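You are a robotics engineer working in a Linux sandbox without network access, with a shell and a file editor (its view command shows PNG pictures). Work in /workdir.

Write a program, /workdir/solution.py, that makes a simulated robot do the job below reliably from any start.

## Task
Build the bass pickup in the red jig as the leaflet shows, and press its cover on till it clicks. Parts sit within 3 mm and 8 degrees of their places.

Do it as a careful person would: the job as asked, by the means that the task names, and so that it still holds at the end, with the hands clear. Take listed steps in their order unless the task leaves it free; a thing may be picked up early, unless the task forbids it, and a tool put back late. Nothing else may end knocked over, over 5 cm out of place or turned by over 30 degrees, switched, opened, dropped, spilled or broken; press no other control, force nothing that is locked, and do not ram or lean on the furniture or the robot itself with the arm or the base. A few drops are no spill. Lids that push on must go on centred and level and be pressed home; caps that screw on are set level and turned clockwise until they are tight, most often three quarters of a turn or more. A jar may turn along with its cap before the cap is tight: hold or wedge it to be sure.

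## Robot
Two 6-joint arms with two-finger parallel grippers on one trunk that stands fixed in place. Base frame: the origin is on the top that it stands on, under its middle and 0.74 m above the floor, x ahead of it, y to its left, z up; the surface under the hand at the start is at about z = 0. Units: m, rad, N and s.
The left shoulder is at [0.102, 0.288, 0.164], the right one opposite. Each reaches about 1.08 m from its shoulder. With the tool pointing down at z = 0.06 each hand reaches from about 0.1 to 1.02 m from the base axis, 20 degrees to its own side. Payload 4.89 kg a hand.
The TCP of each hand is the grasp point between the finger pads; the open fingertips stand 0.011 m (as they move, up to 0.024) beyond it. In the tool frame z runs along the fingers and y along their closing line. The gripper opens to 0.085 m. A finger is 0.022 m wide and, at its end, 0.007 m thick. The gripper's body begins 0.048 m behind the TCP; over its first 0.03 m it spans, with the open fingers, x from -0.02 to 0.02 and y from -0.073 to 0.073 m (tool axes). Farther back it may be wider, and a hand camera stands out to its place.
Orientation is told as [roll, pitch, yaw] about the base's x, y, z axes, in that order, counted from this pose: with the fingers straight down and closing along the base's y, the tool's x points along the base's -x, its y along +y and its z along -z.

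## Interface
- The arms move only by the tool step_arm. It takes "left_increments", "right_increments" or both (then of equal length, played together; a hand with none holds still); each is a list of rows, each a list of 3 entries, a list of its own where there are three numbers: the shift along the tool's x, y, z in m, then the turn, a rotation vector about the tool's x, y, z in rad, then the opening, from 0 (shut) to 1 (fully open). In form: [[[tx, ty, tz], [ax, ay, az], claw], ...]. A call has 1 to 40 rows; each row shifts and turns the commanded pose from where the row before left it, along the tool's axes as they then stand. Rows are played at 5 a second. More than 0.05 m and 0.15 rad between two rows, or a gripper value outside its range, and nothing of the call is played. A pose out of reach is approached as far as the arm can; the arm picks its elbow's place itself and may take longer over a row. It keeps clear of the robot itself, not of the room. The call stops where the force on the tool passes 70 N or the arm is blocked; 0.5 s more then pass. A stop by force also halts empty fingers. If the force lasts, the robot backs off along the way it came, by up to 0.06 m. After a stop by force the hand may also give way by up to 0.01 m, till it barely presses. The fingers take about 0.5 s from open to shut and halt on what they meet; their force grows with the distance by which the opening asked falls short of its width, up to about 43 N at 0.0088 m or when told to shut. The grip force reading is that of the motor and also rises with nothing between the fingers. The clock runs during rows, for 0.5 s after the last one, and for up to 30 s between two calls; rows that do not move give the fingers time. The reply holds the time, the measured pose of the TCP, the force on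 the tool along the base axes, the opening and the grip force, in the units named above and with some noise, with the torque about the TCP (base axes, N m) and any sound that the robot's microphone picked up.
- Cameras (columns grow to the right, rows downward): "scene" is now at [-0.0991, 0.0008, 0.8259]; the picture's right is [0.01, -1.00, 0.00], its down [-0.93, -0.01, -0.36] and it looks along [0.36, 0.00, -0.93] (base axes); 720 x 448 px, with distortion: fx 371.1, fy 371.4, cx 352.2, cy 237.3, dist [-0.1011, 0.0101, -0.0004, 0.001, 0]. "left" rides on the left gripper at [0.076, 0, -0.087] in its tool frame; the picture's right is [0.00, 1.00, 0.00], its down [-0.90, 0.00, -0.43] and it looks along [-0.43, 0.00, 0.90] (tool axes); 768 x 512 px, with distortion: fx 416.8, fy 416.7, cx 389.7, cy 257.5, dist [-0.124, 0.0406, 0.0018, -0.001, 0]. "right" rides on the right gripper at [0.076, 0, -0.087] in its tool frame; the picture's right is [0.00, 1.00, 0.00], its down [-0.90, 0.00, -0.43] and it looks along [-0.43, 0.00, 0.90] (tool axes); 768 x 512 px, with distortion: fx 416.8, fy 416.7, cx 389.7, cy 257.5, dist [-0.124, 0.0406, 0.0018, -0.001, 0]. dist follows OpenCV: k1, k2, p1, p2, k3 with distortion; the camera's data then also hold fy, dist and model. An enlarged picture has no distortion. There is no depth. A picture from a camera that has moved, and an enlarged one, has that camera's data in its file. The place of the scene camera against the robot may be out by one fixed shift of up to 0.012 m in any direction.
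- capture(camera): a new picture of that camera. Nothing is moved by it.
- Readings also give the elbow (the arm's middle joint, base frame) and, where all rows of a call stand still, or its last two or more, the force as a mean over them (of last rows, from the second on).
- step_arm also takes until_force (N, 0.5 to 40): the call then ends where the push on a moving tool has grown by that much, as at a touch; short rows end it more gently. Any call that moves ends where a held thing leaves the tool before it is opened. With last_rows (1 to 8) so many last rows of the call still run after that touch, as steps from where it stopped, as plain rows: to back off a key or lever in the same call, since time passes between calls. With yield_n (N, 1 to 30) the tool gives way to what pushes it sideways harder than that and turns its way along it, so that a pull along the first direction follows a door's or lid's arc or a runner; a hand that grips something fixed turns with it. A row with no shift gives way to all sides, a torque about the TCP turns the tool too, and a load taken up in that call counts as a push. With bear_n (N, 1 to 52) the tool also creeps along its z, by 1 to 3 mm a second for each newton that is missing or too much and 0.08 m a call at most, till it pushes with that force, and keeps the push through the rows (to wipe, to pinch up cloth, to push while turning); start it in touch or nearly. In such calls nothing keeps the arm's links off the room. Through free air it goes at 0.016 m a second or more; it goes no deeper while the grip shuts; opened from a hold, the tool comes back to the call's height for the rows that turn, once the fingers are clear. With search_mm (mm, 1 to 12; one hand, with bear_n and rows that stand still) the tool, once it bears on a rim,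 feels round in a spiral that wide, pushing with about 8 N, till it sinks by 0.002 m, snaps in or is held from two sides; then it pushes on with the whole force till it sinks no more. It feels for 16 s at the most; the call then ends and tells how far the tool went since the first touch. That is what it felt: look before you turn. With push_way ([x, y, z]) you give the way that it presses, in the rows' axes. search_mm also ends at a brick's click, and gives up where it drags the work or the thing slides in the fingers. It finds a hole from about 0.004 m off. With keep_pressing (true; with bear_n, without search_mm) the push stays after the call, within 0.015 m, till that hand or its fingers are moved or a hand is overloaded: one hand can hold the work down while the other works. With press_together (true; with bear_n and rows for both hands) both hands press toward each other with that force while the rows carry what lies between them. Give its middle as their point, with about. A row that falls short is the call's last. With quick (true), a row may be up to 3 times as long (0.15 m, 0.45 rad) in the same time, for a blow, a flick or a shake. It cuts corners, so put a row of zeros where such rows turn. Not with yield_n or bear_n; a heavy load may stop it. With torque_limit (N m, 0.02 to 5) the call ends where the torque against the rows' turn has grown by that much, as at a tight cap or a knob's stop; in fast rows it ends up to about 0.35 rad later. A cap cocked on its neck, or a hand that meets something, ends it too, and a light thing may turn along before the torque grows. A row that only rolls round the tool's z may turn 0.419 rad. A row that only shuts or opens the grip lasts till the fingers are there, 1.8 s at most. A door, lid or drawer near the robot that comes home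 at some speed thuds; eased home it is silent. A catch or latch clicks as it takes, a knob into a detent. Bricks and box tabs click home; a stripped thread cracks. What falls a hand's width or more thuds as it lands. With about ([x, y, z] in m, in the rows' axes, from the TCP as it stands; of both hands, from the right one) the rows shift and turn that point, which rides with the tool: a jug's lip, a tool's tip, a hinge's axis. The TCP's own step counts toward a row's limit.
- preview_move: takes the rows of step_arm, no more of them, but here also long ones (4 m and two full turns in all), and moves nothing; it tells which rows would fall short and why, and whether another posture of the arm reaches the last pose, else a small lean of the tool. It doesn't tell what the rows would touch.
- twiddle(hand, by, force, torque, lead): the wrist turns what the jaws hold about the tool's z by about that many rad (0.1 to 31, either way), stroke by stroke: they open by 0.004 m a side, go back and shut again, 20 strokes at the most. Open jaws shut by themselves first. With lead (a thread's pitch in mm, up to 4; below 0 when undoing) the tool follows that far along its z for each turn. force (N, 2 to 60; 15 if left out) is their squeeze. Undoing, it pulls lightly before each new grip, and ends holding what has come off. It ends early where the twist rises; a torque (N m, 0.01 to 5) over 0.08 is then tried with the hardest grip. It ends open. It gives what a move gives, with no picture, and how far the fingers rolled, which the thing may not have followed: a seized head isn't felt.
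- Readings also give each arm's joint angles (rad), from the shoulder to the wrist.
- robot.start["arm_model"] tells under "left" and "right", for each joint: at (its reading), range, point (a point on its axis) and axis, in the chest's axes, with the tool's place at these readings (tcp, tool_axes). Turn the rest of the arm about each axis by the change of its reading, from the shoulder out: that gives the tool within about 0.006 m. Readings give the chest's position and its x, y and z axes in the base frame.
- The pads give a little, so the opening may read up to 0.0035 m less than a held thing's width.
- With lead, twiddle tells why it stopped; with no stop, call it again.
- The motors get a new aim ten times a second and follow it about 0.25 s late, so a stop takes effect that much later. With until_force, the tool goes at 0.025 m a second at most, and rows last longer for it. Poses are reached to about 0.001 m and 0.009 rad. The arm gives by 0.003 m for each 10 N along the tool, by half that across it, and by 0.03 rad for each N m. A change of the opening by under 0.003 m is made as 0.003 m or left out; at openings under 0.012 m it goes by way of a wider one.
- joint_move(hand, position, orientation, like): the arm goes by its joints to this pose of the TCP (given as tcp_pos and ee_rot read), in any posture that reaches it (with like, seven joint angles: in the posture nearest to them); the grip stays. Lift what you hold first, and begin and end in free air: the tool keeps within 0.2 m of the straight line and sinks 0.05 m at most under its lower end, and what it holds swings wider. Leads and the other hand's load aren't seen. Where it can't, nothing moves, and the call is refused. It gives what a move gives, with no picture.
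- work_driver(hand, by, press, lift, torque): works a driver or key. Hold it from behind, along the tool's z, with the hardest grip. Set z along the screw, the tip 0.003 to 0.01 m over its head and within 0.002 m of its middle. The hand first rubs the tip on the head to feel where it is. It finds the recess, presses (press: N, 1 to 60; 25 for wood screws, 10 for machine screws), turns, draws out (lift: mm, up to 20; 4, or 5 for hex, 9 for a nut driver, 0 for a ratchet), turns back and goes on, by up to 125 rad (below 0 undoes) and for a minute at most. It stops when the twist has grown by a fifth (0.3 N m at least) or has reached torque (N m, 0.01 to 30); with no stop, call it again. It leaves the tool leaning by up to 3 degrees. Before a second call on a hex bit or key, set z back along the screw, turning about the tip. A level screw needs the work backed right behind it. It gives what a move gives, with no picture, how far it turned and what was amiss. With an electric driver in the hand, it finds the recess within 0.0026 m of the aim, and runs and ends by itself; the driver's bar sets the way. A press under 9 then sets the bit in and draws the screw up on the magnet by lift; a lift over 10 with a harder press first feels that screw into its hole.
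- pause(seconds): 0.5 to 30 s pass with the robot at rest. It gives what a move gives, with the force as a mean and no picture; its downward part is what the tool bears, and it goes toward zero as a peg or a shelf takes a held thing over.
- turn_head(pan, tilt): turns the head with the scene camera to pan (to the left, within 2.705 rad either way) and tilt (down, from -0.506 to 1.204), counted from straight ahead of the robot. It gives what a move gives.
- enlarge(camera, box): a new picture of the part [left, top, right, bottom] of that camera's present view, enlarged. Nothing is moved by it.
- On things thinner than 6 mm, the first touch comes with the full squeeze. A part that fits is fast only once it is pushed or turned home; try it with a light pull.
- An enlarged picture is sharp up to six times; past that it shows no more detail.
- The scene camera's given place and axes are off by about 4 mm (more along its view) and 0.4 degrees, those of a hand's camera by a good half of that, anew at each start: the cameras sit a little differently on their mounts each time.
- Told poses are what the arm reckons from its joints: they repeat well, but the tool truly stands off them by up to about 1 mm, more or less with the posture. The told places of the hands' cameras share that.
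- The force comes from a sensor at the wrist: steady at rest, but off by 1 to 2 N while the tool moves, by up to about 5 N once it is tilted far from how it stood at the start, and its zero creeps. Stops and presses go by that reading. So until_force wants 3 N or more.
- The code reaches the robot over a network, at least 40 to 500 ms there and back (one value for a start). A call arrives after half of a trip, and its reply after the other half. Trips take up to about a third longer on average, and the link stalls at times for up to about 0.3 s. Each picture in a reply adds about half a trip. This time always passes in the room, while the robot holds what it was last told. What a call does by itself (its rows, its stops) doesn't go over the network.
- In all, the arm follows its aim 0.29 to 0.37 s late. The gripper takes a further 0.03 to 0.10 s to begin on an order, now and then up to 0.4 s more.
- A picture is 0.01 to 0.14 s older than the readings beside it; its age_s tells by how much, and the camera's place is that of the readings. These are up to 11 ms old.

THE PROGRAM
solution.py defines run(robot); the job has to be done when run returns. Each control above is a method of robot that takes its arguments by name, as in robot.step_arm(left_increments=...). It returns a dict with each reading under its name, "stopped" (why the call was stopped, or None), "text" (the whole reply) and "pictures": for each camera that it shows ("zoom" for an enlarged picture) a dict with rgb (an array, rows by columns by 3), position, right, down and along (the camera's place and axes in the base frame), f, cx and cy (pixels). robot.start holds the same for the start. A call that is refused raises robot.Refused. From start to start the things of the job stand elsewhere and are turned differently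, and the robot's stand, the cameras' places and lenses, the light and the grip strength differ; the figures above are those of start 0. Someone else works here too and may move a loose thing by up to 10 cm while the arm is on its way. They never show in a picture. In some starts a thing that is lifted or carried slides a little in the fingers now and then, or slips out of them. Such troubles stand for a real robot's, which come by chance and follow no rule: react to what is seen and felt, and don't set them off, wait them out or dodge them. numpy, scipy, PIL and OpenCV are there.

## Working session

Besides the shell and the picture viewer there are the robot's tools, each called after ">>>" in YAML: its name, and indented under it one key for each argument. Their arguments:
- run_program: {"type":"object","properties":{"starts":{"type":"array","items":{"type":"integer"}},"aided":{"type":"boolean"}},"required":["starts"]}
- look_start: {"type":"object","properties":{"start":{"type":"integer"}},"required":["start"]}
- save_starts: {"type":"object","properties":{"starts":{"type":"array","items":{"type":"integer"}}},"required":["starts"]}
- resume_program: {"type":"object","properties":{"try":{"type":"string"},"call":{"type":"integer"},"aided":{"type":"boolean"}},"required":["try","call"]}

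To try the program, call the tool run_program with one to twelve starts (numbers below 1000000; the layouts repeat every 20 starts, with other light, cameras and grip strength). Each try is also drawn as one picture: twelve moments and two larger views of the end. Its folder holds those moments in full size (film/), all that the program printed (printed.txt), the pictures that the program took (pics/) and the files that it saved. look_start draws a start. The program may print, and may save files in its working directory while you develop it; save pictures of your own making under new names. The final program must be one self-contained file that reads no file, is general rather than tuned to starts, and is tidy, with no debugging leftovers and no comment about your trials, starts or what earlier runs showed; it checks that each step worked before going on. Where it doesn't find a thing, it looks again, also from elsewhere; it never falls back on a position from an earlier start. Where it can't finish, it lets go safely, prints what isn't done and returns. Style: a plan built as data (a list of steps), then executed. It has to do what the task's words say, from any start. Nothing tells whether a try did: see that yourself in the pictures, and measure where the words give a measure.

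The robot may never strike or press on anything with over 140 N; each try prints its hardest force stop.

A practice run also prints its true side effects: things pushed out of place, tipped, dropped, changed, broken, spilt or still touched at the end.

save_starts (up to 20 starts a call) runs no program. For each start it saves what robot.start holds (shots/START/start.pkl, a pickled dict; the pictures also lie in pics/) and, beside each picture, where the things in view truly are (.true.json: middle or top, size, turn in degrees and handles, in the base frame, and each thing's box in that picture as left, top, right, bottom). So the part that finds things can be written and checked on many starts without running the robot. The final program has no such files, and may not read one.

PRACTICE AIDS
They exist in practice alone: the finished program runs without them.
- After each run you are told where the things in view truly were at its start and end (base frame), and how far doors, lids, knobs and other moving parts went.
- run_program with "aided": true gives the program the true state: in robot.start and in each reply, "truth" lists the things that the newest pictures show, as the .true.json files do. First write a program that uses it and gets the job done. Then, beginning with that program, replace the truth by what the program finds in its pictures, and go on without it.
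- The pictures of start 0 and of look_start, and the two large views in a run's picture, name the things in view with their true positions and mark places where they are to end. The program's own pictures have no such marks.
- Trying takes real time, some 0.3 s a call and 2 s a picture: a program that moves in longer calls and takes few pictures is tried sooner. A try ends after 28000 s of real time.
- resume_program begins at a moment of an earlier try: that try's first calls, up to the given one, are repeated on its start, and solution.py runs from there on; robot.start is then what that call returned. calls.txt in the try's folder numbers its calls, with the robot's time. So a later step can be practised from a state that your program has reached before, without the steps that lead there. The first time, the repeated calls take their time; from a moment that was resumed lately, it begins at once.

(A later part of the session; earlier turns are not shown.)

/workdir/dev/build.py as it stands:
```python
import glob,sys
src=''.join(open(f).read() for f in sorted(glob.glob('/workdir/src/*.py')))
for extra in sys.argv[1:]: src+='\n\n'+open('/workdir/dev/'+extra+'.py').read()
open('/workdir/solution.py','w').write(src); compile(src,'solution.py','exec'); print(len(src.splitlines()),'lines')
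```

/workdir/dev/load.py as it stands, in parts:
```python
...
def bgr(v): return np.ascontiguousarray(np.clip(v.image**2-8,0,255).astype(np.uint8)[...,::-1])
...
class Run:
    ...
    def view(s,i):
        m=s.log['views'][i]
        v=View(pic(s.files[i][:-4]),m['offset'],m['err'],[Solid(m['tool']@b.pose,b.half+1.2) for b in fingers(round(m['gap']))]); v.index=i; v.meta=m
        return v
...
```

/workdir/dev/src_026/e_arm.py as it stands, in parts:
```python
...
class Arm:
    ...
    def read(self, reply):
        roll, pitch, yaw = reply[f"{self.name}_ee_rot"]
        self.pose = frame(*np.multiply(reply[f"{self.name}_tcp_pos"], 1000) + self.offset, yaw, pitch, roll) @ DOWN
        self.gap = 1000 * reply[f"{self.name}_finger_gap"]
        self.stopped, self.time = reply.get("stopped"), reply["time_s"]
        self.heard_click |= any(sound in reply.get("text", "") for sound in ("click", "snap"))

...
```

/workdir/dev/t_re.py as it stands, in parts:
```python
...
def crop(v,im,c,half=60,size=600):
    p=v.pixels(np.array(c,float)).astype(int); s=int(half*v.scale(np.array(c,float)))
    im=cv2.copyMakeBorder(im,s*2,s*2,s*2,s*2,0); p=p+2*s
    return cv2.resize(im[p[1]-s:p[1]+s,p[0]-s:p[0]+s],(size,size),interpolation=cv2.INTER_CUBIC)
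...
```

```bash
cd /workdir; python3 dev/build.py; cat dev/hooks.py dev/drops.py dev/t_re.py; cat dev/notes.sh; ls runs/026_start68 | head -20
```

```text
1782 lines
# ---- development hooks
import pickle, time as _time, traceback as _tb
LOG = dict(views=[], fits=[], notes=[], calls=[])
def six(p): return np.round(np.r_[p[:3, 3], np.degrees(Rotation.from_matrix(p[:3, :3]).as_euler('ZYX'))], 2).tolist()
class _Counting:
    def __init__(s, robot): s.r = robot; s.n = 0; s.start = robot.start; s.Refused = robot.Refused; s.t = 0; LOG['robot'] = s
    def __getattr__(s, name):
        def call(**kw):
            s.n += 1; out = getattr(s.r, name)(**kw); s.t = out.get('time_s', s.t)
            if name == 'preview_move' and 'fall short' in out['text']: note('  PREVIEW', out['text'].replace('\n', ' / ')[:330], 'rows', len(next(iter(kw.values()))))
            if name == 'step_arm':
                side = 'left' if 'left_increments' in kw else 'right'
                extra = [l for l in out['text'].split('\n') if not l.startswith(('left', 'right', 'time_s', 'chest', 'head'))]
                LOG['calls'].append((s.n, {k: v for k, v in kw.items() if 'incr' not in k}, {k: v for k, v in out.items() if k != 'pictures'}))
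                if len(kw) > 1 or extra or out['stopped']:
                    note('  call', {k: v for k, v in kw.items() if 'incr' not in k}, 'z', out[side + '_tcp_pos'][2], 'F', out[side + '_wrist_force'], 'M', out[side + '_moment'], 'gap', out[side + '_finger_gap'], extra)
            return out
        return call
def note(*a):
    r = LOG.get('robot'); LOG['notes'].append(f"{r.n:4d} {r.t:6.1f} " + ' '.join(str(x) for x in a))
_print = print
def print(*a): note('PRINT', *a); _print(' '.join(map(str, a))[:90])
_photo = Arm.photograph
def _photograph(self, points):
    v = _photo(self, points); v.index = len(LOG['views'])
    LOG['views'].append(dict(n=self.robot.n, arm=self.name, offset=self.offset.copy(), err=self.lens_error.copy(), tool=self.pose.copy(), gap=self.gap, told=v.told, tag=LOG.get('tag')))
    return v
Arm.photograph = _photograph
_fit = fit
def fit(shape, guess, views, spread, hiders=(), axes=np.eye(3)):
    m = _fit(shape, guess, views, spread, hiders, axes)
    LOG['fits'].append(dict(shape=shape.name, guess=guess, views=[v.index for v in views], spread=spread, hiders=[(h.pose, h.half) for h in hiders], axes=axes, pose=m.pose, score=m.score, tag=LOG.get('tag')))
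    if LOG.get('tag') in ('refit_load', 'follow_jig', 'line_up', 'is_in_seat', 'check_jig'):
        d = np.r_[(m.pose[:3, 3] - guess[:3, 3]) @ axes, np.degrees(Rotation.from_matrix(m.pose[:3, :3] @ guess[:3, :3].T).as_rotvec() @ axes)]
        note('  fit', len(LOG['fits']) - 1, 'v', views[0].index, LOG['tag'], shape.name, '%.2f' % m.score, d.round(2).tolist())
    return m
def _wrap(cls, name, say=None):
    f = getattr(cls, name, None)
    if f is None: return
    def g(*a, **k):
        old = LOG.get('tag'); LOG['tag'] = name
        try:
            out = f(*a, **k)
        except Setback as e:
            note(name, 'SETBACK', e); raise
        finally: LOG['tag'] = old
        if say: note(name, say(out, *a, **k))
        return out
    setattr(cls, name, g)
def _parts(b): return ' | '.join(f"{p.shape.name[:4]} {np.round(p.pose[:3, 3]).astype(int).tolist()} t{np.degrees(tilt_of(p.pose)):.0f} {p.score:.2f}" for p in b.loose())
def _g(g, part): return None if g is None else f"{g.arm.name} w{g.width} open{g.opening} tilt{np.degrees(tilt_of(part.pose @ g.hold)):.0f} hold{six(g.hold)[:3]}"
for _n in ('refit_load', 'follow_jig', 'check_jig', 'line_up', 'find_jig', 'find_leaflet', 'insert', 'confirm', 'fetch', 'recover'): _wrap(Scout, _n); _wrap(Builder, _n)
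_wrap(Scout, 'is_in_seat', lambda o, *a: o)
_wrap(Scout, 'calibrate', lambda o, s, a: f"{a.name} {(twist_of(a.lens_error) * [1, 1, 1, 1e3, 1e3, 1e3]).round(2)} {a.offset.round(2)} jig {six(s.bench.jig)}")
_wrap(Builder, 'prepare', lambda o, s, *a: _parts(s.bench))
_wrap(Scout, 'search', lambda o, s, c, *a, **k: f"{c.round()} {a} {k or ''} v{len(LOG['views']) - 1}")
_wrap(Scout, 'inspect', lambda o, s, p, *a: f"{p.shape.name} {six(p.pose)} {p.score:.2f} {p in s.bench.parts}")
_wrap(Builder, 'approach', lambda o, s, p, g: f"{o} v{len(LOG['views']) - 1} {p.shape.name} {six(p.pose)} {p.score:.2f} {_g(g, p)}")
_wrap(Builder, 'take', lambda o, s, p, g: f"gap {g.arm.gap:.1f}")
_wrap(Builder, 'set_down', lambda o, s, arm, goal: six(goal))
_wrap(Builder, 'height_felt', lambda o, s, *a: round(o, 2))
def _save_state(b, name):
    idx = {id(p): i for i, p in enumerate(b.bench.parts)}
    st = dict(n=LOG['robot'].n, tried=b.bench.tried, jig=b.bench.jig, board=b.bench.board, leaflet=b.bench.leaflet, parts=[(p.shape.name, p.pose, p.score, p.seated) for p in b.bench.parts],
              fitted=[(s.title, idx[id(p)]) for s, p in b.fitted.items()], working=b.pilot.working and b.pilot.working.name,
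              arms=[(a.offset, a.lens_error, a.aim, a.width, {k: a.optics[k] for k in ('f', 'cx', 'cy', 'dist') if k in a.optics}) for a in b.pilot.arms])
    LOG.setdefault('states', {})[name] = pickle.dumps(st)
_carry_out = Builder.carry_out
def _co(s, step):
    _save_state(s, step.title); note('==== STEP', step.title); return _carry_out(s, step)
Builder.carry_out = _co
def save_log():
    LOG.pop('robot', None); pickle.dump(LOG, open('log.pkl', 'wb')); open('notes.txt', 'w').write('\n'.join(LOG['notes']) + '\n')
_run = run
def run(robot):
    robot = _Counting(robot)
    try: _run(robot)
    except Exception: _print(_tb.format_exc()[-300:]); note(_tb.format_exc())
    finally: save_log()
import warnings; warnings.simplefilter('ignore')
_said = []
def print(*a):
    note('PRINT', *a); _said.append(' '.join(map(str, a)))
    if _said[-1].startswith(('Giving', 'Not done', 'The pickup')): _print(len(_said) - 1, 'setbacks;', _said[-1][:70])
_askew = Scout.askew_parts
def _ask(s, shape, views, centre, span):
    t = _time.process_time(); out = list(_askew(s, shape, views, centre, span))
    note('study', shape.name, centre.round(), span, [v.index for v in views], '%.0fs' % (_time.process_time() - t), [(six(p.pose), round(float(p.score), 2)) for p in out]); return out
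Scout.askew_parts = _ask
_wrap(Builder, 'push_out', lambda o, s, p: six(p.pose))
# ---- practice only: lets go of a carried part now and then, to exercise the recovery
DROP_P = 0.25
_dice = {}
_play = Arm.play
def _faulty_play(self, poses, **options):
    if 'r' not in _dice: _dice['r'] = np.random.default_rng(int(np.asarray(self.optics['rgb'], np.int64).sum()) % 100000)
    r = _dice['r']
    if self.load is not None and self.has_load() and not options and LOG.get('tag') in ('take', 'fetch', 'set_down') and len(poses) > 4 and not getattr(self.load, 'safe', False):
        p = DROP_P * (0.3 if LOG.get('tag') == 'take' else 0.7 if len(poses) > 7 else 0) * (1.0 if self.load.part.shape is POLE else 1.5)
        if r.random() < p:
            k = len(poses) - 1 if LOG.get('tag') == 'take' else int(r.integers(2, len(poses)))
            if _play(self, poses[:k]):
                w = self.width; note('INJECT drop', self.load.part.shape.name, six(self.pose @ self.load.pose))
                self.width = self.load.width + 5; _play(self, poses[k:k + 1]); self.width = w; _play(self, [self.aim] * 2)
            self.aim = self.pose
            return False
    return _play(self, poses, **options)
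Arm.play = _faulty_play
exec(open('/workdir/dev/load.py').read())
import types
def bench_at(r,title):
    k=next(k for k in r.log['states'] if k.startswith(title)); st=pickle.loads(r.log['states'][k])
    b=Bench(st['jig'],st['board'],st['leaflet']); b.parts=[Part(SHN[p[0]],p[1],p[2],p[3]) for p in st['parts']]
    return b,Scout(types.SimpleNamespace(bench=b))
def crop(v,im,c,half=60,size=600):
    p=v.pixels(np.array(c,float)).astype(int); s=int(half*v.scale(np.array(c,float)))
    im=cv2.copyMakeBorder(im,s*2,s*2,s*2,s*2,0); p=p+2*s
    return cv2.resize(im[p[1]-s:p[1]+s,p[0]-s:p[0]+s],(size,size),interpolation=cv2.INTER_CUBIC)
def why(sc,v,look,c,span,n=6):
    for rough in sweep(v,look.shape,look.stance,np.array(c)*(1,1,0),span,look.pitch,0.55*look.least)[:n]:
        m=sc.settle(look.shape,rough.pose,v)
        print(look.shape.name,'rough',six(rough.pose)[:4],'%.2f'%rough.score,has_colour(v,look.shape,rough.pose),'->',six(m.pose),'%.2f'%m.score,has_colour(v,look.shape,m.pose))
#!/bin/bash
# notes.sh run_dir [grep pattern to keep]
sed -E 's/\["stopped in row ([0-9]+) \([a-z ]+\): the force on the tool changed.*/STOP\1/; s/ M \[[^]]*\]//; s/ F \[[^,]*, [^,]*, ([^]]*)\]/ Fz \1/; s/\{.until_force.: ([0-9]+)\}/uf\1/; s/ \[\]$//; s/([0-9]\.[0-9]{2})[0-9]{5,}/\1/; s/, /,/g' $1/notes.txt | cut -c1-${W:-170}
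calls.txt
film
film.png
log.pkl
notes.txt
pics
printed.txt
solution.py
```

```bash
cd /workdir; W=170 dev/notes.sh runs/026_start68 | grep -n "" | sed -n '1,200p' | awk 'NR>30' | head -70; cat runs/026_start68/printed.txt | head -30
```

```text
31: 129  233.5   fit 324 v 29 is_in_seat baseplate's pins 0.68 [-0.08,-0.09,-0.03,-0.01,-0.0,0.11]
32: 129  233.5 is_in_seat True
33: 129  233.5 TRICK none
34: 129  233.5 ==== STEP left spacer onto its pins
35: 133  242.5 approach True v30 spacer [243.01,168.85,19.95,-0.04,-0.0,-0.0] 0.84 left w10 open22 tilt0 hold[0.0,0.0,22.35]
36: 135  246.0   call uf4 z 0.0454 Fz 0.6 gap 0.022
37: 138  250.5 take gap 9.5
38: 140  253.0 INJECT drop spacer [330.67,27.64,64.18,-0.17,-0.11,0.11]
39: 142  255.9 fetch SETBACK the spacer slipped out
40: 142  255.9 PRINT left spacer onto its pins: the spacer slipped out
41: 145  258.8   fit 340 v 31 check_jig jig 0.88 [0.22,0.74,-0.02,-0.0,0.0,-0.01]
42: 148  261.7 search [330.  29.  16.] (110,)  v32
43: 152  271.0   call uf4 z 0.0535 Fz 0.9 gap 0.0095 STOP12
44: 152  271.0 height_felt 0.58
45: 155  274.4   fit 357 v 33 follow_jig jig 0.83 [-0.23,-0.58,0.04,-0.01,-0.0,0.01]
46: 156  274.4   fit 358 v 34 is_in_seat spacer 0.79 [-0.56,0.37,-0.01,-0.0,0.0,-0.09]
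47: 156  274.4 is_in_seat True
48: 156  274.4 ==== STEP right spacer onto its pins
49: 160  280.7 approach True v35 spacer [242.9,213.92,19.97,-0.14,-0.01,-0.0] 0.85 left w10 open22 tilt0 hold[0.0,0.0,22.35]
50: 162  284.2   call uf4 z 0.0452 Fz 0.5 gap 0.0216
51: 165  288.7 take gap 9.5
52: 168  293.0   fit 373 v 36 follow_jig jig 0.90 [0.21,0.39,-0.32,-0.09,0.03,0.03]
53: 169  293.0   fit 374 v 37 refit_load spacer 0.89 [-0.35,-0.38,-0.13,0.0,-0.22,0.01]
54: 169  293.0   fit 375 v 37 refit_load spacer 0.89 [-0.35,-0.0,-0.13,0.0,-0.22,0.01]
55: 169  293.0   fit 376 v 37 refit_load spacer 0.89 [-0.19,-0.0,-0.39,0.0,-0.07,0.01]
56: 169  293.0   fit 377 v 37 refit_load spacer 0.90 [-0.47,-0.0,0.04,0.0,-0.41,0.01]
57: 169  293.0   fit 378 v 37 line_up baseplate's pins 0.74 [-0.08,-0.58,-0.06,-0.01,-0.0,0.16]
58: 171  296.5   call uf3 z 0.0639 Fz 0.2 gap 0.0095
59: 172  298.6   call uf8 z 0.0483 Fz 0.9 gap 0.0095
60: 178  311.2   call uf4 z 0.0536 Fz 1.1 gap 0.0092 STOP12
61: 178  311.2 height_felt 0.74
62: 181  314.5   fit 379 v 38 follow_jig jig 0.88 [-0.31,-0.23,-0.02,-0.08,0.01,0.07]
63: 182  314.5   fit 380 v 39 is_in_seat spacer 0.80 [-0.65,0.77,-0.0,-0.0,0.0,-0.15]
64: 182  314.5 is_in_seat True
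65: 182  314.5 TRICK none
66: 182  314.5 ==== STEP alnico bar between the ribs
67: 186  325.8 approach True v40 alnico bar [240.41,99.31,19.78,89.94,0.02,0.0] 0.88 left w13 open25 tilt0 hold[0.0,0.0,22.33]
68: 188  329.2   call uf4 z 0.0455 Fz 0.1 gap 0.0252
69: 191  333.7 take gap 12.8
70: 194  336.6   fit 393 v 41 follow_jig jig 0.84 [0.15,0.32,-0.03,-0.03,0.0,-0.13]
71: 195  336.6   fit 394 v 42 refit_load alnico bar 0.90 [-0.24,-0.57,-0.02,0.01,-0.12,0.14]
72: 195  336.6   fit 395 v 42 refit_load alnico bar 0.89 [-0.26,0.09,0.02,0.01,-0.14,0.1]
73: 195  336.6   fit 396 v 42 refit_load alnico bar 0.90 [-0.38,0.09,0.22,0.01,-0.3,0.1]
74: 195  336.6   fit 397 v 42 refit_load alnico bar 0.90 [-0.32,0.09,0.13,0.01,-0.24,0.1]
75: 195  336.6   fit 398 v 42 line_up baseplate's pins 0.63 [-0.22,-0.17,-0.01,0.01,-0.0,-0.07]
76: 197  340.7   call uf3 z 0.0522 Fz -0.2 gap 0.0128
77: 198  341.8   call uf8 z 0.0495 Fz 0.9 gap 0.0128
78: 203  351.4   call uf4 z 0.0528 Fz 1.2 gap 0.0 STOP12
79: 203  351.4 height_felt 0.11
80: 206  354.9   fit 399 v 43 follow_jig jig 0.85 [-0.13,0.1,-0.12,-0.11,-0.01,0.05]
81: 207  354.9   fit 400 v 44 is_in_seat alnico bar 0.85 [-0.07,-0.28,-0.0,0.0,0.0,-0.16]
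82: 207  354.9 is_in_seat True
83: 207  354.9 ==== STEP front coil onto its pins
84: 213  368.8 approach True v45 coil [340.13,-222.29,15.17,102.22,-0.01,-0.0] 0.80 right w23 open31 tilt0 hold[0.0,0.0,20.78]
85: 215  372.3   call uf4 z 0.0383 Fz -0.3 gap 0.0311
86: 218  376.9 take gap 22.9
87: 221  380.6   fit 410 v 46 follow_jig jig 0.91 [-0.16,-0.09,0.11,-0.02,-0.01,0.26]
88: 222  380.6   fit 411 v 47 refit_load coil 0.82 [0.15,-0.73,-0.06,0.01,-0.2,-0.1]
89: 222  380.6   fit 412 v 47 refit_load coil 0.82 [0.22,-0.0,-0.09,0.01,-0.26,-0.12]
90: 222  380.6   fit 413 v 47 refit_load coil 0.82 [0.28,-0.0,-0.18,0.01,-0.24,-0.12]
91: 222  380.6   fit 414 v 47 refit_load coil 0.83 [0.26,-0.0,-0.12,0.01,-0.3,-0.12]
92: 222  380.6   fit 415 v 47 line_up baseplate's pins 0.53 [0.16,0.05,0.0,-0.0,0.0,0.06]
93: 224  384.6   call uf3 z 0.0645 Fz -0.5 gap 0.0229
94: 225  386.2   call uf8 z 0.0552 Fz -0.7 gap 0.0229
95: 230  395.7   call uf4 z 0.0641 Fz 0.8 gap 0.0 STOP12
96: 230  395.7 height_felt 0.2
97: 233  399.4   fit 416 v 48 follow_jig jig 0.86 [0.3,0.21,-0.01,-0.09,-0.01,0.03]
98: 234  399.4   fit 417 v 49 is_in_seat coil 0.85 [-0.36,-0.08,0.0,-0.0,-0.0,0.25]
99: 234  399.4 is_in_seat True
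100: 234  399.4 ==== STEP rear coil onto its pins
13 setbacks; Giving up: all attempts have failed.
14 setbacks; Not done: rear coil onto its pins; pole piece 1 into the front coil; p
```

```bash
cd /workdir; W=150 dev/notes.sh runs/026_start68 | sed -n '101,135p' | grep -v "  fit"; echo; W=150 dev/notes.sh runs/026_start80 | sed -n '/STEP .* coil/,$p' | grep -v "  fit\|call" | head -24; cat dev/load.py; cat dev/t_lie.py
```

```text
 242  409.6 study coil [ 463. -219.   12.] 20 [50,51,52] 6s [([462.99,-218.62,12.66,154.77,-8.32,3.58],0.74)]
 246  423.7 approach True v53 coil [462.58,-218.81,12.74,154.77,-8.04,3.55] 0.78 right w23 open35 tilt9 hold[0.0,0.0,20.78]
 248  427.4   call uf4 z 0.0356 Fz -0.4 gap 0.0356
 251  432.0 take gap 22.9
 256  439.9   call uf3 z 0.0357 Fz -0.3 gap 0.0229 STOP7
 258  443.4 set_down [411.18,-190.71,15.0,90.22,0.0,0.0]
 261  448.3 approach True v55 coil [410.78,-190.55,15.07,90.42,-0.0,0.0] 0.81 right w23 open35 tilt0 hold[0.0,0.0,24.28]
 263  451.8   call uf4 z 0.0418 Fz -0.5 gap 0.0356
 266  456.4 take gap 22.9
 268  459.1   call {} z 0.0838 Fz -0.8 gap 0.0167 ['stopped in row 10 (right hand): the held thing left the tool; the commanded pose is now the measur
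 268  459.1 fetch SETBACK the coil slipped out
 268  459.1 PRINT rear coil onto its pins: the coil slipped out
 274  464.9 search [350. -24.  16.] (110,)  v57
 282  476.1 study coil [350. -24.  16.] 70 [58,59,60] 13s
 287  502.8 search [140. 158.  16.] () {'lean': 0.0} v61
 290  506.5 search [310. 159.  16.] () {'lean': 0.0} v62
 293  510.0 search [480. 160.  16.] () {'lean': 0.0} v63
 296  514.3 search [480. -10.  16.] () {'lean': 0.0} v64
 299  517.9 search [310. -11.  16.] () {'lean': 0.0} v65
 302  522.1 search [141. -12.  16.] () {'lean': 0.0} v66
 307  535.0 search [ 141. -182.   16.] () {'lean': 0.0} v67
 310  539.4 search [ 311. -181.   16.] () {'lean': 0.0} v68
 313  543.5 search [ 481. -180.   16.] () {'lean': 0.0} v69
 316  547.1 search [ 482. -350.   16.] () {'lean': 0.0} v70
 319  550.7 search [ 312. -351.   16.] () {'lean': 0.0} v71
 322  554.6 search [ 142. -352.   16.] () {'lean': 0.0} v72
 325  560.6 search [396. -96.  16.] () {'lean': 0.0} v73
 328  564.6 search [226. -96.  16.] () {'lean': 0.0} v74
 331  568.8 search [ 56. -97.  16.] () {'lean': 0.0} v75
 334  574.4 search [ 396. -266.   16.] () {'lean': 0.0} v76

 234  414.8 ==== STEP front coil onto its pins
 240  428.8 approach True v52 coil [310.1,-85.96,15.11,90.15,0.01,0.0] 0.89 right w23 open35 tilt0 hold[0.0,0.0,20.78]
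 245  436.4 take SETBACK the coil slipped out
 245  436.4 fetch SETBACK the coil slipped out
 245  436.4 PRINT front coil onto its pins: the coil slipped out
 255  461.1 search [309. -86.  16.] (110,)  v54
 263  472.5 study coil [309. -86.  16.] 70 [55,56,57] 8s [([309.75,-86.05,15.39,90.16,0.0,0.01],0.79)]
 271  490.9 study coil [ 403. -111.   10.] 20 [58,59,60] 6s [([401.97,-111.07,12.19,89.66,0.41,34.33],0.76)]
 275  505.0 approach True v61 coil [402.01,-110.88,12.0,89.77,0.61,34.41] 0.77 right w23 open28 tilt36 hold[-3.94,0.0,25.99]
 280  512.8 take gap 23.2
 286  522.0 set_down [360.78,-71.12,15.0,90.15,0.0,0.0]
 289  525.0 approach True v63 coil [360.84,-70.33,15.04,90.49,0.01,-0.0] 0.88 right w23 open35 tilt0 hold[0.0,0.0,20.78]
 294  532.9 take gap 22.7
 306  550.7 height_felt 0.61
 310  554.1 is_in_seat True
 310  554.1 ==== STEP rear coil onto its pins
 314  562.0 approach True v68 coil [309.37,-85.49,15.07,90.12,0.0,-0.0] 0.89 right w23 open35 tilt0 hold[0.0,0.0,24.28]
 319  570.3 take gap 22.7
 321  572.9 INJECT drop coil [300.2,63.1,61.95,90.47,-0.23,0.0]
 323  575.7 fetch SETBACK the coil slipped out
 323  575.7 PRINT rear coil onto its pins: the coil slipped out
 331  593.1 search [293.  89.  16.] (110,)  v70
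 340  606.2 study coil [293.  89.  16.] 70 [71,72,73] 14s
 343  625.7 search [ 90. 258.  16.] () {'lean': 0.0} v74
import glob,json,os,pickle,sys,time
for _f in sorted(glob.glob('/workdir/src/*.py')): exec(compile(open(_f).read(),_f,'exec'))
sys.path.insert(0,'/workdir/dev'); from mont import mont
np.set_printoptions(precision=2,suppress=True,linewidth=200)
def pic(f):
    p=json.load(open(f+'.json')); p['rgb']=cv2.imread(f+'.png')[...,::-1]; return p
def view_of(f,err=np.eye(4),gap=85.2,off=np.zeros(3)):
    v=View(pic(f),off,err,[]); T=v.told@inverse(LENS); v.blinds=[Solid(T@s.pose,s.half+2) for s in fingers(gap)]; v.name=f; return v
def six(p): return np.r_[p[:3,3],np.degrees(Rotation.from_matrix(p[:3,:3]).as_euler('ZYX'))]
def bgr(v): return np.ascontiguousarray(np.clip(v.image**2-8,0,255).astype(np.uint8)[...,::-1])
def overlay(v,shape,pose,im=None,col=(0,255,0),hiders=(),r=18):
    im=bgr(v) if im is None else im
    P,_,w=shape.edges(carried(inverse(pose),v.eye)); P=carried(pose,P[w>0])
    for u in v.pixels(P[v.shows(P,hiders)]): cv2.circle(im,(int(u[0]*16),int(u[1]*16)),r,col,-1,16,4)
    return im
LAY=json.load(open('/workdir/dev/layouts.json'))
SH={'brass baseplate':PLATE,'maple spacer':SPACER,'alnico bar':BAR,'wound coil':COIL,'pole piece':POLE,'pickup cover':COVER}
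SHN={s.name:s for s in (JIG,LEAFLET,PLATE_PINS,*SH.values())}
class Run:
    def __init__(s,d):
        s.d=d; s.log=pickle.load(open(d+'/log.pkl','rb')); s.start=int(d.split('start')[-1])
        s.files=sorted(glob.glob(d+'/pics/*_zoom.png'),key=lambda f:int(os.path.basename(f).split('_')[0])); s.c={}
        s.files=s.files[len(s.files)-len(s.log['views']):]
    def view(s,i):
        m=s.log['views'][i]
        v=View(pic(s.files[i][:-4]),m['offset'],m['err'],[Solid(m['tool']@b.pose,b.half+1.2) for b in fingers(round(m['gap']))]); v.index=i; v.meta=m
        return v
    def truth(s): return [(SH[t['name']],np.array(t['centre'])*1e3,t) for t in LAY[str(s.start%20)] if t['name'] in SH]
SURVEYS=sorted(glob.glob('/workdir/runs/01[234]_start*'))
exec(open('/workdir/dev/t_re.py').read())
from multiprocessing import Pool
def fake(b):
    p=Pilot.__new__(Pilot); p.bench=b; p.working=None
    p.arms=[types.SimpleNamespace(name=n,side=s,pose=frame(400,520*s,320)@DOWN,is_barred_from=lambda p:False) for n,s in (('left',1),('right',-1))]
    return p
R=Run('runs/023_start61')
def sample(b,rng):
    while True:
        x,y,_=carried(b.board,(rng.uniform(-280,80),rng.uniform(-150,160),0)); p=frame(x,y,0,rng.uniform(0,np.pi),np.pi/2)
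        r=b.pole_rests(p)
        if not r: continue
        p=r[0]; body=POLE.solids[0].skin(2); obs=b.obstacles()
        def ok(q): return clearance(placed_balls(raised(q,0.3)[None],body),obs)>0
        if not ok(p): continue
        if rng.random()<0.6:
            way=p[:3,1]*rng.choice((-1,1))
            for _ in range(60):
                r=b.pole_rests(shifted(p,way)) or [shifted(p,way)]
                if r[0][2,3]>p[2,3]+0.5 or not ok(r[0]): break
                p=r[0]
        return p
def job(seed):
    b,sc=bench_at(R,'pole piece 4 into the rear'); b.parts=b.seated(); pl=Planner(fake(b)); t=time.time()
    part=Part(POLE,sample(b,np.random.default_rng(seed)) if seed>=0 else frame(466.4,20,4.75,np.pi/2,np.pi/2)); b.parts.append(part)
    g=pl.staging_grasp(part); d=None
    if g is None:
        ds=list(pl.pushes(part)); d=(len(ds),ds and ds[0][2].round())

    return seed,g is not None,six(inverse(b.board)@part.pose)[:3].round(),np.degrees(np.arctan2(*(inverse(b.board)@part.pose)[1::-1,2])).round()%180,d,round(time.time()-t,1)
if __name__=='__main__':
    seeds=[int(a) for a in sys.argv[1:]] or range(-1,240)
    with Pool(2) as p: out=p.map(job,seeds,4)
    print(sum(o[1] for o in out),len(out))
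    for o in out:
        if not o[1] or o[0]<0: print(*o)
```

```bash
cd /workdir; export OMP_NUM_THREADS=1 OPENBLAS_NUM_THREADS=1; cat > /tmp/a.py <<'E'
exec(open('/workdir/dev/t_re.py').read())
ims=[]
for d,vs,c in (('runs/026_start68',(58,59,60),(393,-73,21)),('runs/026_start80',(71,72,73),(317,66,34))):
    R=Run(d)
    ims.append(np.hstack([crop(R.view(i),bgr(R.view(i)),c,70,450) for i in vs]))
cv2.imwrite('dev/m.png',np.vstack(ims))
E
python3 /tmp/a.py
```

```text
(no output)
```

View /workdir/dev/m.png

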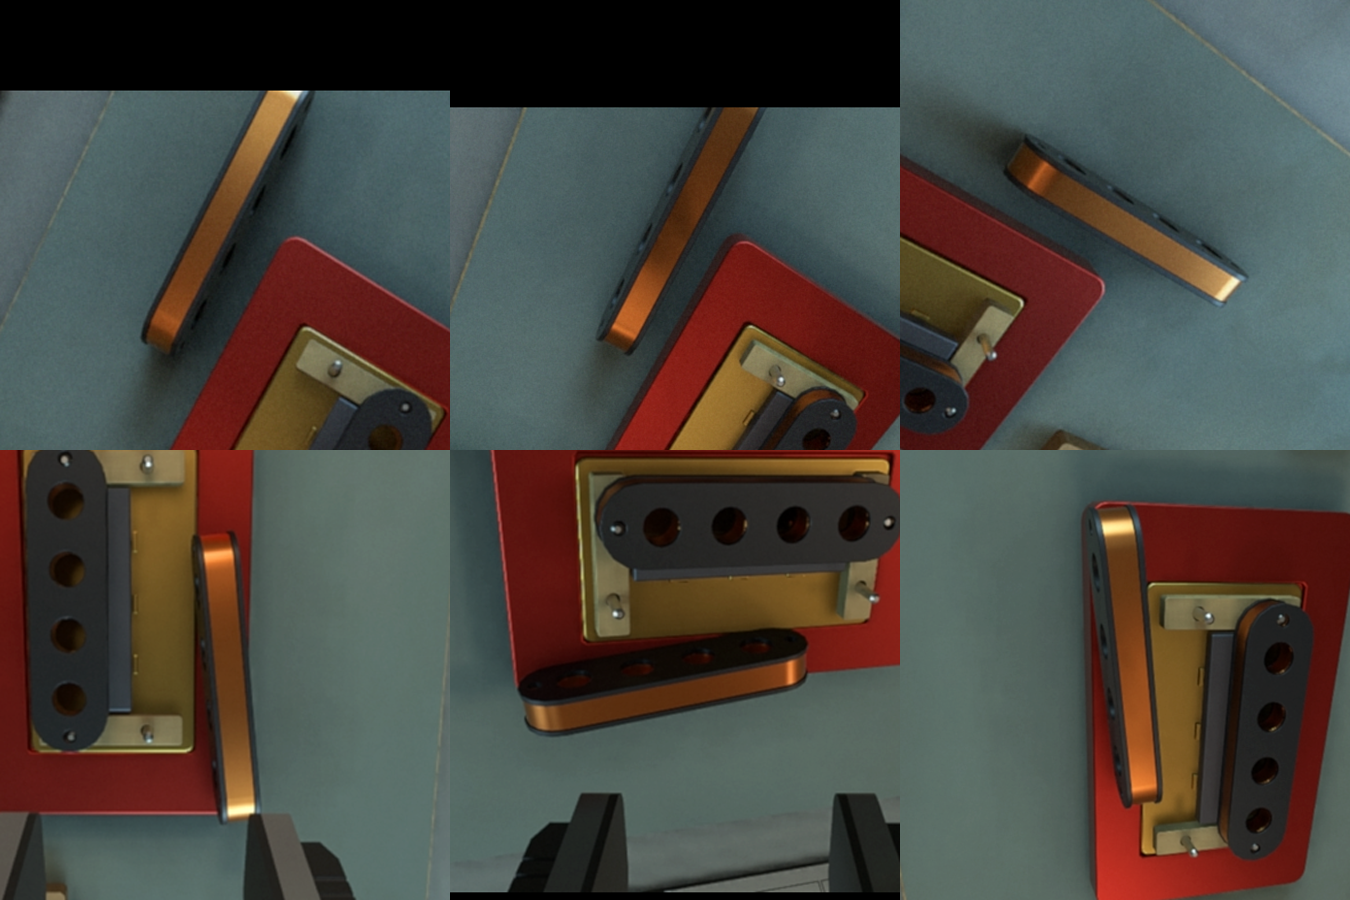

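```bash
cd /workdir; W=190 dev/notes.sh runs/026_start72 | sed -n '/STEP alnico/,$p' | grep -v "  fit\|call\|lean" | head -50
```

```text
 228  502.3 ==== STEP alnico bar between the ribs
 232  515.5 approach True v49 alnico bar [240.87,149.96,19.95,90.13,-0.02,-0.0] 0.82 left w13 open25 tilt0 hold[0.0,0.0,22.33]
 237  525.9 take gap 12.8
 239  528.8 fetch SETBACK the alnico bar slipped out
 239  528.8 PRINT alnico bar between the ribs: the alnico bar slipped out
 245  536.3 search [322.  52.  16.] (110,)  v51
 254  553.2 study alnico bar [322.  52.  16.] 70 [52,53,54] 12s [([252.75,99.86,11.15,89.26,-0.6,-2.26],0.79)]
 258  576.3 approach False v55 alnico bar [252.6,100.92,10.81,89.36,-0.7,-2.48] 0.79 left w13 open25 tilt3 hold[0.0,0.0,23.13]
 261  581.6 approach False v56 alnico bar [253.07,100.95,10.14,89.37,-0.26,-3.33] 0.83 left w13 open21 tilt12 hold[14.01,0.0,24.83]
 261  581.6 push_out [253.07,100.95,10.14,89.37,-0.26,-3.33]
 264  588.0 search [253. 101.  10.] (50,)  v57
 264  588.0 push_out [253.06,100.23,9.46,89.32,0.22,-1.09]
 266  593.2 search [253. 100.   9.] (50,)  v58
 266  593.2 push_out [252.72,100.14,9.21,89.36,0.38,-1.12]
 268  598.5 search [253. 100.   9.] (50,)  v59
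 268  598.5 push_out [252.92,100.32,9.27,89.34,0.28,-0.97]
 270  603.9 search [253. 100.   9.] (50,)  v60
 359  783.8   PREVIEW left hand would fall short: row 9 (row 9: the arm would meet the robot's body; short by 0.004 m and 0.0 rad; no clear posture reaches the last pose from here; it does w
 360  783.8   PREVIEW left hand would fall short: row 9 (row 9: the arm would meet the robot's body; short by 0.004 m and 0.0 rad; no clear posture reaches the last pose from here; it does w
 361  783.8   PREVIEW left hand would fall short: row 10 (row 10: the arm would meet the robot's body; short by 0.006 m and 0.0 rad; no clear posture reaches the last pose from here; it does
 439  938.3   PREVIEW right hand would fall short: row 11 (row 11: the arm would meet the robot's body; short by 0.008 m and 0.07 rad; no clear posture reaches the last pose from here; it do
 440  938.3   PREVIEW right hand would fall short: row 11 (row 11: the arm would meet the robot's body; short by 0.008 m and 0.07 rad; no clear posture reaches the last pose from here; it do
 441  938.3   PREVIEW right hand would fall short: row 13 (row 13: the arm would meet the robot's body; short by 0.011 m and 0.0 rad; no clear posture reaches the last pose from here; it doe
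 472 1001.0 study alnico bar [263. 225.  23.] 20 [121,122,123] 6s
 476 1017.5 approach True v124 alnico bar [263.27,225.18,23.17,175.32,-9.2,-42.57] 0.64 left w13 open21 tilt42 hold[-5.99,0.0,24.03]
 481 1027.1 take SETBACK the fingers did not close on the alnico bar
 481 1027.1 fetch SETBACK the fingers did not close on the alnico bar
 481 1027.1 PRINT alnico bar between the ribs: the fingers did not close on the alnico bar
 488 1038.0 search [274. 225.  16.] (110,)  v126
 509 1078.9 study alnico bar [141. 210.  16.] 95 [131,132,133] 13s
 518 1106.9 study alnico bar [311. 210.  16.] 95 [134,135,136] 15s
 526 1134.7 study alnico bar [481. 210.  16.] 95 [137,138,139] 3s
 535 1152.8 study alnico bar [481.  40.  16.] 95 [140,141,142] 1s
 543 1169.6 study alnico bar [311.  40.  16.] 95 [143,144,145] 18s [([252.55,100.05,11.36,89.3,0.03,-0.01],0.81)]
 552 1206.7 study alnico bar [141.  40.  16.] 95 [146,147,148] 12s [([210.64,50.48,6.41,90.28,-0.16,-30.63],0.61),([209.07,131.48,5.53,90.1,-0.01,-33.78],0.62)]
 560 1239.9 search [209. 131.   6.] (125,)  v150
 560 1239.9 approach False v150 alnico bar [209.07,131.48,5.53,90.1,-0.01,-33.78] 0.62 left w68 open73 tilt45 hold[-0.0,-7.55,16.31]
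 571 1265.7 study alnico bar [ 141. -130.   16.] 95 [151,152,153] 16s
 580 1296.8 study alnico bar [ 311. -130.   16.] 95 [154,155,156] 15s
 589 1326.4 study alnico bar [ 481. -130.   16.] 95 [157,158,159] 9s
 598 1352.3 study alnico bar [ 480. -300.   16.] 95 [160,161,162] 11s [([413.41,-225.66,5.73,0.08,-0.13,48.26],0.6),([412.0,-226.65,8.35,0.17,0.22,45.59],0.63)]
 598 1352.3 push_out [412.0,-226.65,8.35,0.17,0.22,45.59]
 601 1369.8 search [ 412. -227.    8.] (50,)  v163
 610 1387.1 study alnico bar [ 310. -300.   16.] 95 [164,165,166] 14s
 619 1420.5 study alnico bar [ 140. -300.   16.] 95 [167,168,169] 11s
 625 1449.8 approach False v170 alnico bar [252.49,100.47,11.01,89.42,-0.2,-0.87] 0.82 left w13 open25 tilt1 hold[0.0,0.0,22.33]
 628 1454.2 approach False v171 alnico bar [252.69,101.13,10.5,89.37,-0.93,-1.58] 0.85 left w13 open25 tilt2 hold[0.0,0.0,23.13]
 631 1459.5 approach False v172 alnico bar [252.85,101.15,10.02,89.35,-0.75,-2.21] 0.85 left w13 open18 tilt11 hold[14.01,0.0,24.83]
 631 1459.5 push_out [252.85,101.15,10.02,89.35,-0.75,-2.21]
 634 1465.7 search [253. 101.  10.] (50,)  v173
```

```bash
cd /workdir; for s in 63 70; do echo == $s; W=190 dev/notes.sh runs/026_start$s | sed -n '/STEP pole piece 4 into the rear/,$p' | grep -v "  fit\|call\|lean" | head -24;  W=190 dev/notes.sh runs/026_start$s | grep "INJECT\|TRICK\|slipped" | grep -v SETBACK; done
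```

```text
== 63
 662 1290.9 ==== STEP pole piece 4 into the rear coil
 668 1330.7 push_out [157.41,-261.37,10.2,0.22,54.7,0.16]
 672 1340.7 search [ 157. -261.   10.] (50,)  v135
 678 1379.1 push_out [157.41,-261.22,9.88,0.3,54.78,0.31]
 682 1388.8 search [ 157. -261.   10.] (50,)  v136
 688 1424.5 push_out [157.53,-261.28,9.65,0.29,54.97,0.26]
 692 1434.3 search [ 158. -261.   10.] (50,)  v137
 698 1471.6 push_out [157.51,-261.25,9.47,0.25,55.03,0.15]
 702 1481.2 search [ 158. -261.    9.] (50,)  v138
 758 1579.5   PREVIEW right hand would fall short: row 13,14,15 (row 13: the arm would meet the robot's body; short by 0.012 m and 0.087 rad; no clear posture reaches the last pose from here
 759 1579.5   PREVIEW right hand would fall short: row 13,14,15 (row 13: the arm would meet the robot's body; short by 0.012 m and 0.087 rad; no clear posture reaches the last pose from here
 760 1579.5   PREVIEW right hand would fall short: row 17 (row 17: the arm would meet the robot's body; short by 0.007 m and 0.0 rad; no clear posture reaches the last pose from here; it doe
 818 1723.4 search [185.  37.  20.] (125,)  v173
 818 1723.4 approach False v173 pole piece [185.25,37.07,20.02,0.0,0.0,-0.0] 0.47 left w9.5 open21.5 tilt0 hold[0.0,0.0,24.15]
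 881 1830.1   PREVIEW right hand would fall short: row 11 (row 11: the arm would meet the robot's body; short by 0.006 m and 0.035 rad; no clear posture reaches the last pose from here; it d
 882 1830.1   PREVIEW right hand would fall short: row 11 (row 11: the arm would meet the robot's body; short by 0.006 m and 0.035 rad; no clear posture reaches the last pose from here; it d
 883 1830.1   PREVIEW right hand would fall short: row 13 (row 13: the arm would meet the robot's body; short by 0.012 m and 0.0 rad; no clear posture reaches the last pose from here; it doe
 927 1914.7 study pole piece [ 90. 111.  16.] 95 [205,206,207] 3s
 936 1932.6 study pole piece [260. 111.  16.] 95 [208,209,210] 5s
 944 1948.6 study pole piece [430. 111.  16.] 95 [211,212,213] 4s
 953 1967.1 study pole piece [430. -59.  16.] 95 [214,215,216] 0s
 962 1981.8 study pole piece [260. -59.  16.] 95 [217,218,219] 8s
 971 2034.6 study pole piece [ 90. -59.  16.] 95 [220,221,222] 3s
 982 2063.0 study pole piece [  90. -229.   16.] 95 [223,224,225] 8s [([157.35,-261.57,9.94,0.7,54.62,-0.0],0.62)]
 129  261.4 TRICK none
 202  397.5 INJECT drop alnico bar [280.91,-58.79,61.3,90.01,0.0,-0.11]
 204  400.8 PRINT alnico bar between the ribs: the alnico bar slipped out
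 275  532.8 INJECT drop coil [268.06,-59.54,58.75,90.01,0.11,0.11]
 277  535.6 PRINT front coil onto its pins: the coil slipped out
 326  629.9 INJECT drop coil [268.3,-58.06,58.55,89.9,-0.11,0.0]
 328  632.8 PRINT front coil onto its pins: the coil slipped out
 353  674.5 PRINT rear coil onto its pins: the coil slipped out
 503  946.2 INJECT drop pole piece [209.4,-77.07,71.58,0.0,0.0,-0.4]
 505  949.5 PRINT pole piece 1 into the rear coil: the pole piece slipped out
 583 1112.9 INJECT drop pole piece [199.88,-119.13,56.76,134.83,-0.24,-0.16]
 585 1116.1 PRINT pole piece 3 into the rear coil: the pole piece slipped out
 610 1168.9 INJECT drop pole piece [144.64,-261.94,60.97,90.77,89.72,90.14]
 612 1171.7 PRINT pole piece 3 into the rear coil: the pole piece slipped out
== 70
1154 2435.1 ==== STEP pole piece 4 into the rear coil
1161 2448.7 search [326. -65.  20.] (125,)  v279
1161 2448.7 approach False v279 pole piece [326.13,-64.83,20.0,-0.0,-0.0,-0.0] 0.49 right w9.5 open21.5 tilt0 hold[0.0,0.0,24.15]
1169 2461.8 study pole piece [331.  -9.  40.] 20 [280,281,282] 4s
1176 2483.3 search [331.  -9.  40.] (125,)  v284
1176 2483.3 approach False v284 pole piece [330.69,-8.76,40.08,-0.0,-0.0,0.0] 0.47 right w9.5 open14.5 tilt0 hold[0.0,0.0,27.15]
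1183 2504.0 search [318. -64.  20.] (125,)  v286
1183 2504.0 approach False v286 pole piece [318.46,-64.33,19.98,0.0,0.0,-0.0] 0.41 right w9.5 open21.5 tilt34 hold[-13.64,0.0,25.43]
1191 2517.2 study pole piece [318. -66.  20.] 20 [287,288,289] 3s [([320.62,-65.21,18.78,179.12,55.32,0.0],0.77)]
1198 2537.1 search [321. -65.  19.] (125,)  v291
1198 2537.1 approach False v291 pole piece [320.62,-65.21,18.78,179.12,55.32,0.0] 0.77 right w9.5 open21.5 tilt0 hold[-22.29,-0.0,12.56]
1206 2549.5 study pole piece [319.  -9.  52.] 20 [292,293,294] 4s
1213 2568.1 search [319.  -9.  52.] (125,)  v296
1213 2568.1 approach False v296 pole piece [319.16,-9.49,52.09,-0.0,0.0,-0.0] 0.45 right w9.5 open21.5 tilt0 hold[0.0,0.0,24.15]
1221 2580.9 study pole piece [327. -63.  20.] 20 [297,298,299] 2s [([320.49,-64.86,18.82,179.11,55.35,0.0],0.78)]
1228 2597.9 search [320. -65.  19.] (125,)  v301
1228 2597.9 approach False v301 pole piece [320.49,-64.86,18.82,179.11,55.35,0.0] 0.78 right w9.5 open21.5 tilt0 hold[-22.29,-0.0,12.56]
1319 2765.1   PREVIEW left hand would fall short: row 9 (row 9: the arm would meet the robot's body; short by 0.004 m and 0.0 rad; no clear posture reaches the last pose from here; it does w
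1320 2765.1   PREVIEW left hand would fall short: row 9 (row 9: the arm would meet the robot's body; short by 0.004 m and 0.0 rad; no clear posture reaches the last pose from here; it does w
1321 2765.1   PREVIEW left hand would fall short: row 10 (row 10: the arm would meet the robot's body; short by 0.006 m and 0.0 rad; no clear posture reaches the last pose from here; it does
1366 2846.2 search [301. -87.  29.] (125,)  v343
1366 2846.2 approach False v343 pole piece [300.68,-86.59,28.98,-0.0,-0.0,-0.0] 0.53 right w9.5 open21.5 tilt0 hold[0.0,0.0,24.15]
1366 2846.2 fetch SETBACK no pole piece can be taken
1366 2846.2 PRINT pole piece 4 into the rear coil: no pole piece can be taken
 323  641.8 INJECT drop pole piece [77.62,-196.94,43.07,0.17,0.22,0.06]
 325  644.8 PRINT pole piece 2 into the front coil: the pole piece slipped out
 350  691.4 INJECT drop pole piece [312.82,-256.34,68.18,-0.09,-0.06,-0.1]
 352  694.9 PRINT pole piece 2 into the front coil: the pole piece slipped out
 378  748.4 INJECT drop pole piece [310.4,-130.85,91.98,0.41,0.0,0.11]
 380  751.2 PRINT pole piece 2 into the front coil: the pole piece slipped out
 412  829.2 INJECT drop pole piece [307.16,-103.82,96.82,99.25,25.82,0.88]
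 414  832.7 PRINT pole piece 2 into the front coil: the pole piece slipped out
 440  896.3 INJECT drop pole piece [169.68,-141.45,41.35,142.89,89.72,-127.39]
 442  899.7 PRINT pole piece 2 into the front coil: the pole piece slipped out
 472  958.5 INJECT drop pole piece [197.88,-27.23,80.18,0.1,0.04,-0.31]
 474  961.2 PRINT pole piece 2 into the front coil: the pole piece slipped out
 529 1073.9 INJECT trick pole piece [330.98,6.39,58.27,51.45,89.82,121.08]
 650 1328.4 INJECT drop pole piece [335.55,-66.34,72.08,-0.08,0.06,-0.1]
 652 1331.2 PRINT pole piece 1 into the rear coil: the pole piece slipped out
 697 1441.3 INJECT drop pole piece [170.05,-149.93,36.63,90.68,89.94,-0.0]
 699 1444.2 PRINT pole piece 1 into the rear coil: the pole piece slipped out
```

```bash
cd /workdir; export OMP_NUM_THREADS=1 OPENBLAS_NUM_THREADS=1; cat > /tmp/a.py <<'E'
exec(open('/workdir/dev/t_re.py').read())
ims=[]
for d,vs,c,h in (('runs/026_start72',(52,53,54,56),(252,100,12),50),('runs/026_start63',(135,223,224,225),(157.5,-261.5,10),35),('runs/026_start70',(287,288,289,290),(320.6,-65,18.8),35)):
    R=Run(d)
    ims.append(np.hstack([crop(R.view(i),bgr(R.view(i)),c,h,340) for i in vs]))
cv2.imwrite('dev/m.png',np.vstack(ims))
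E
python3 /tmp/a.py
```

```text
(no output)
```

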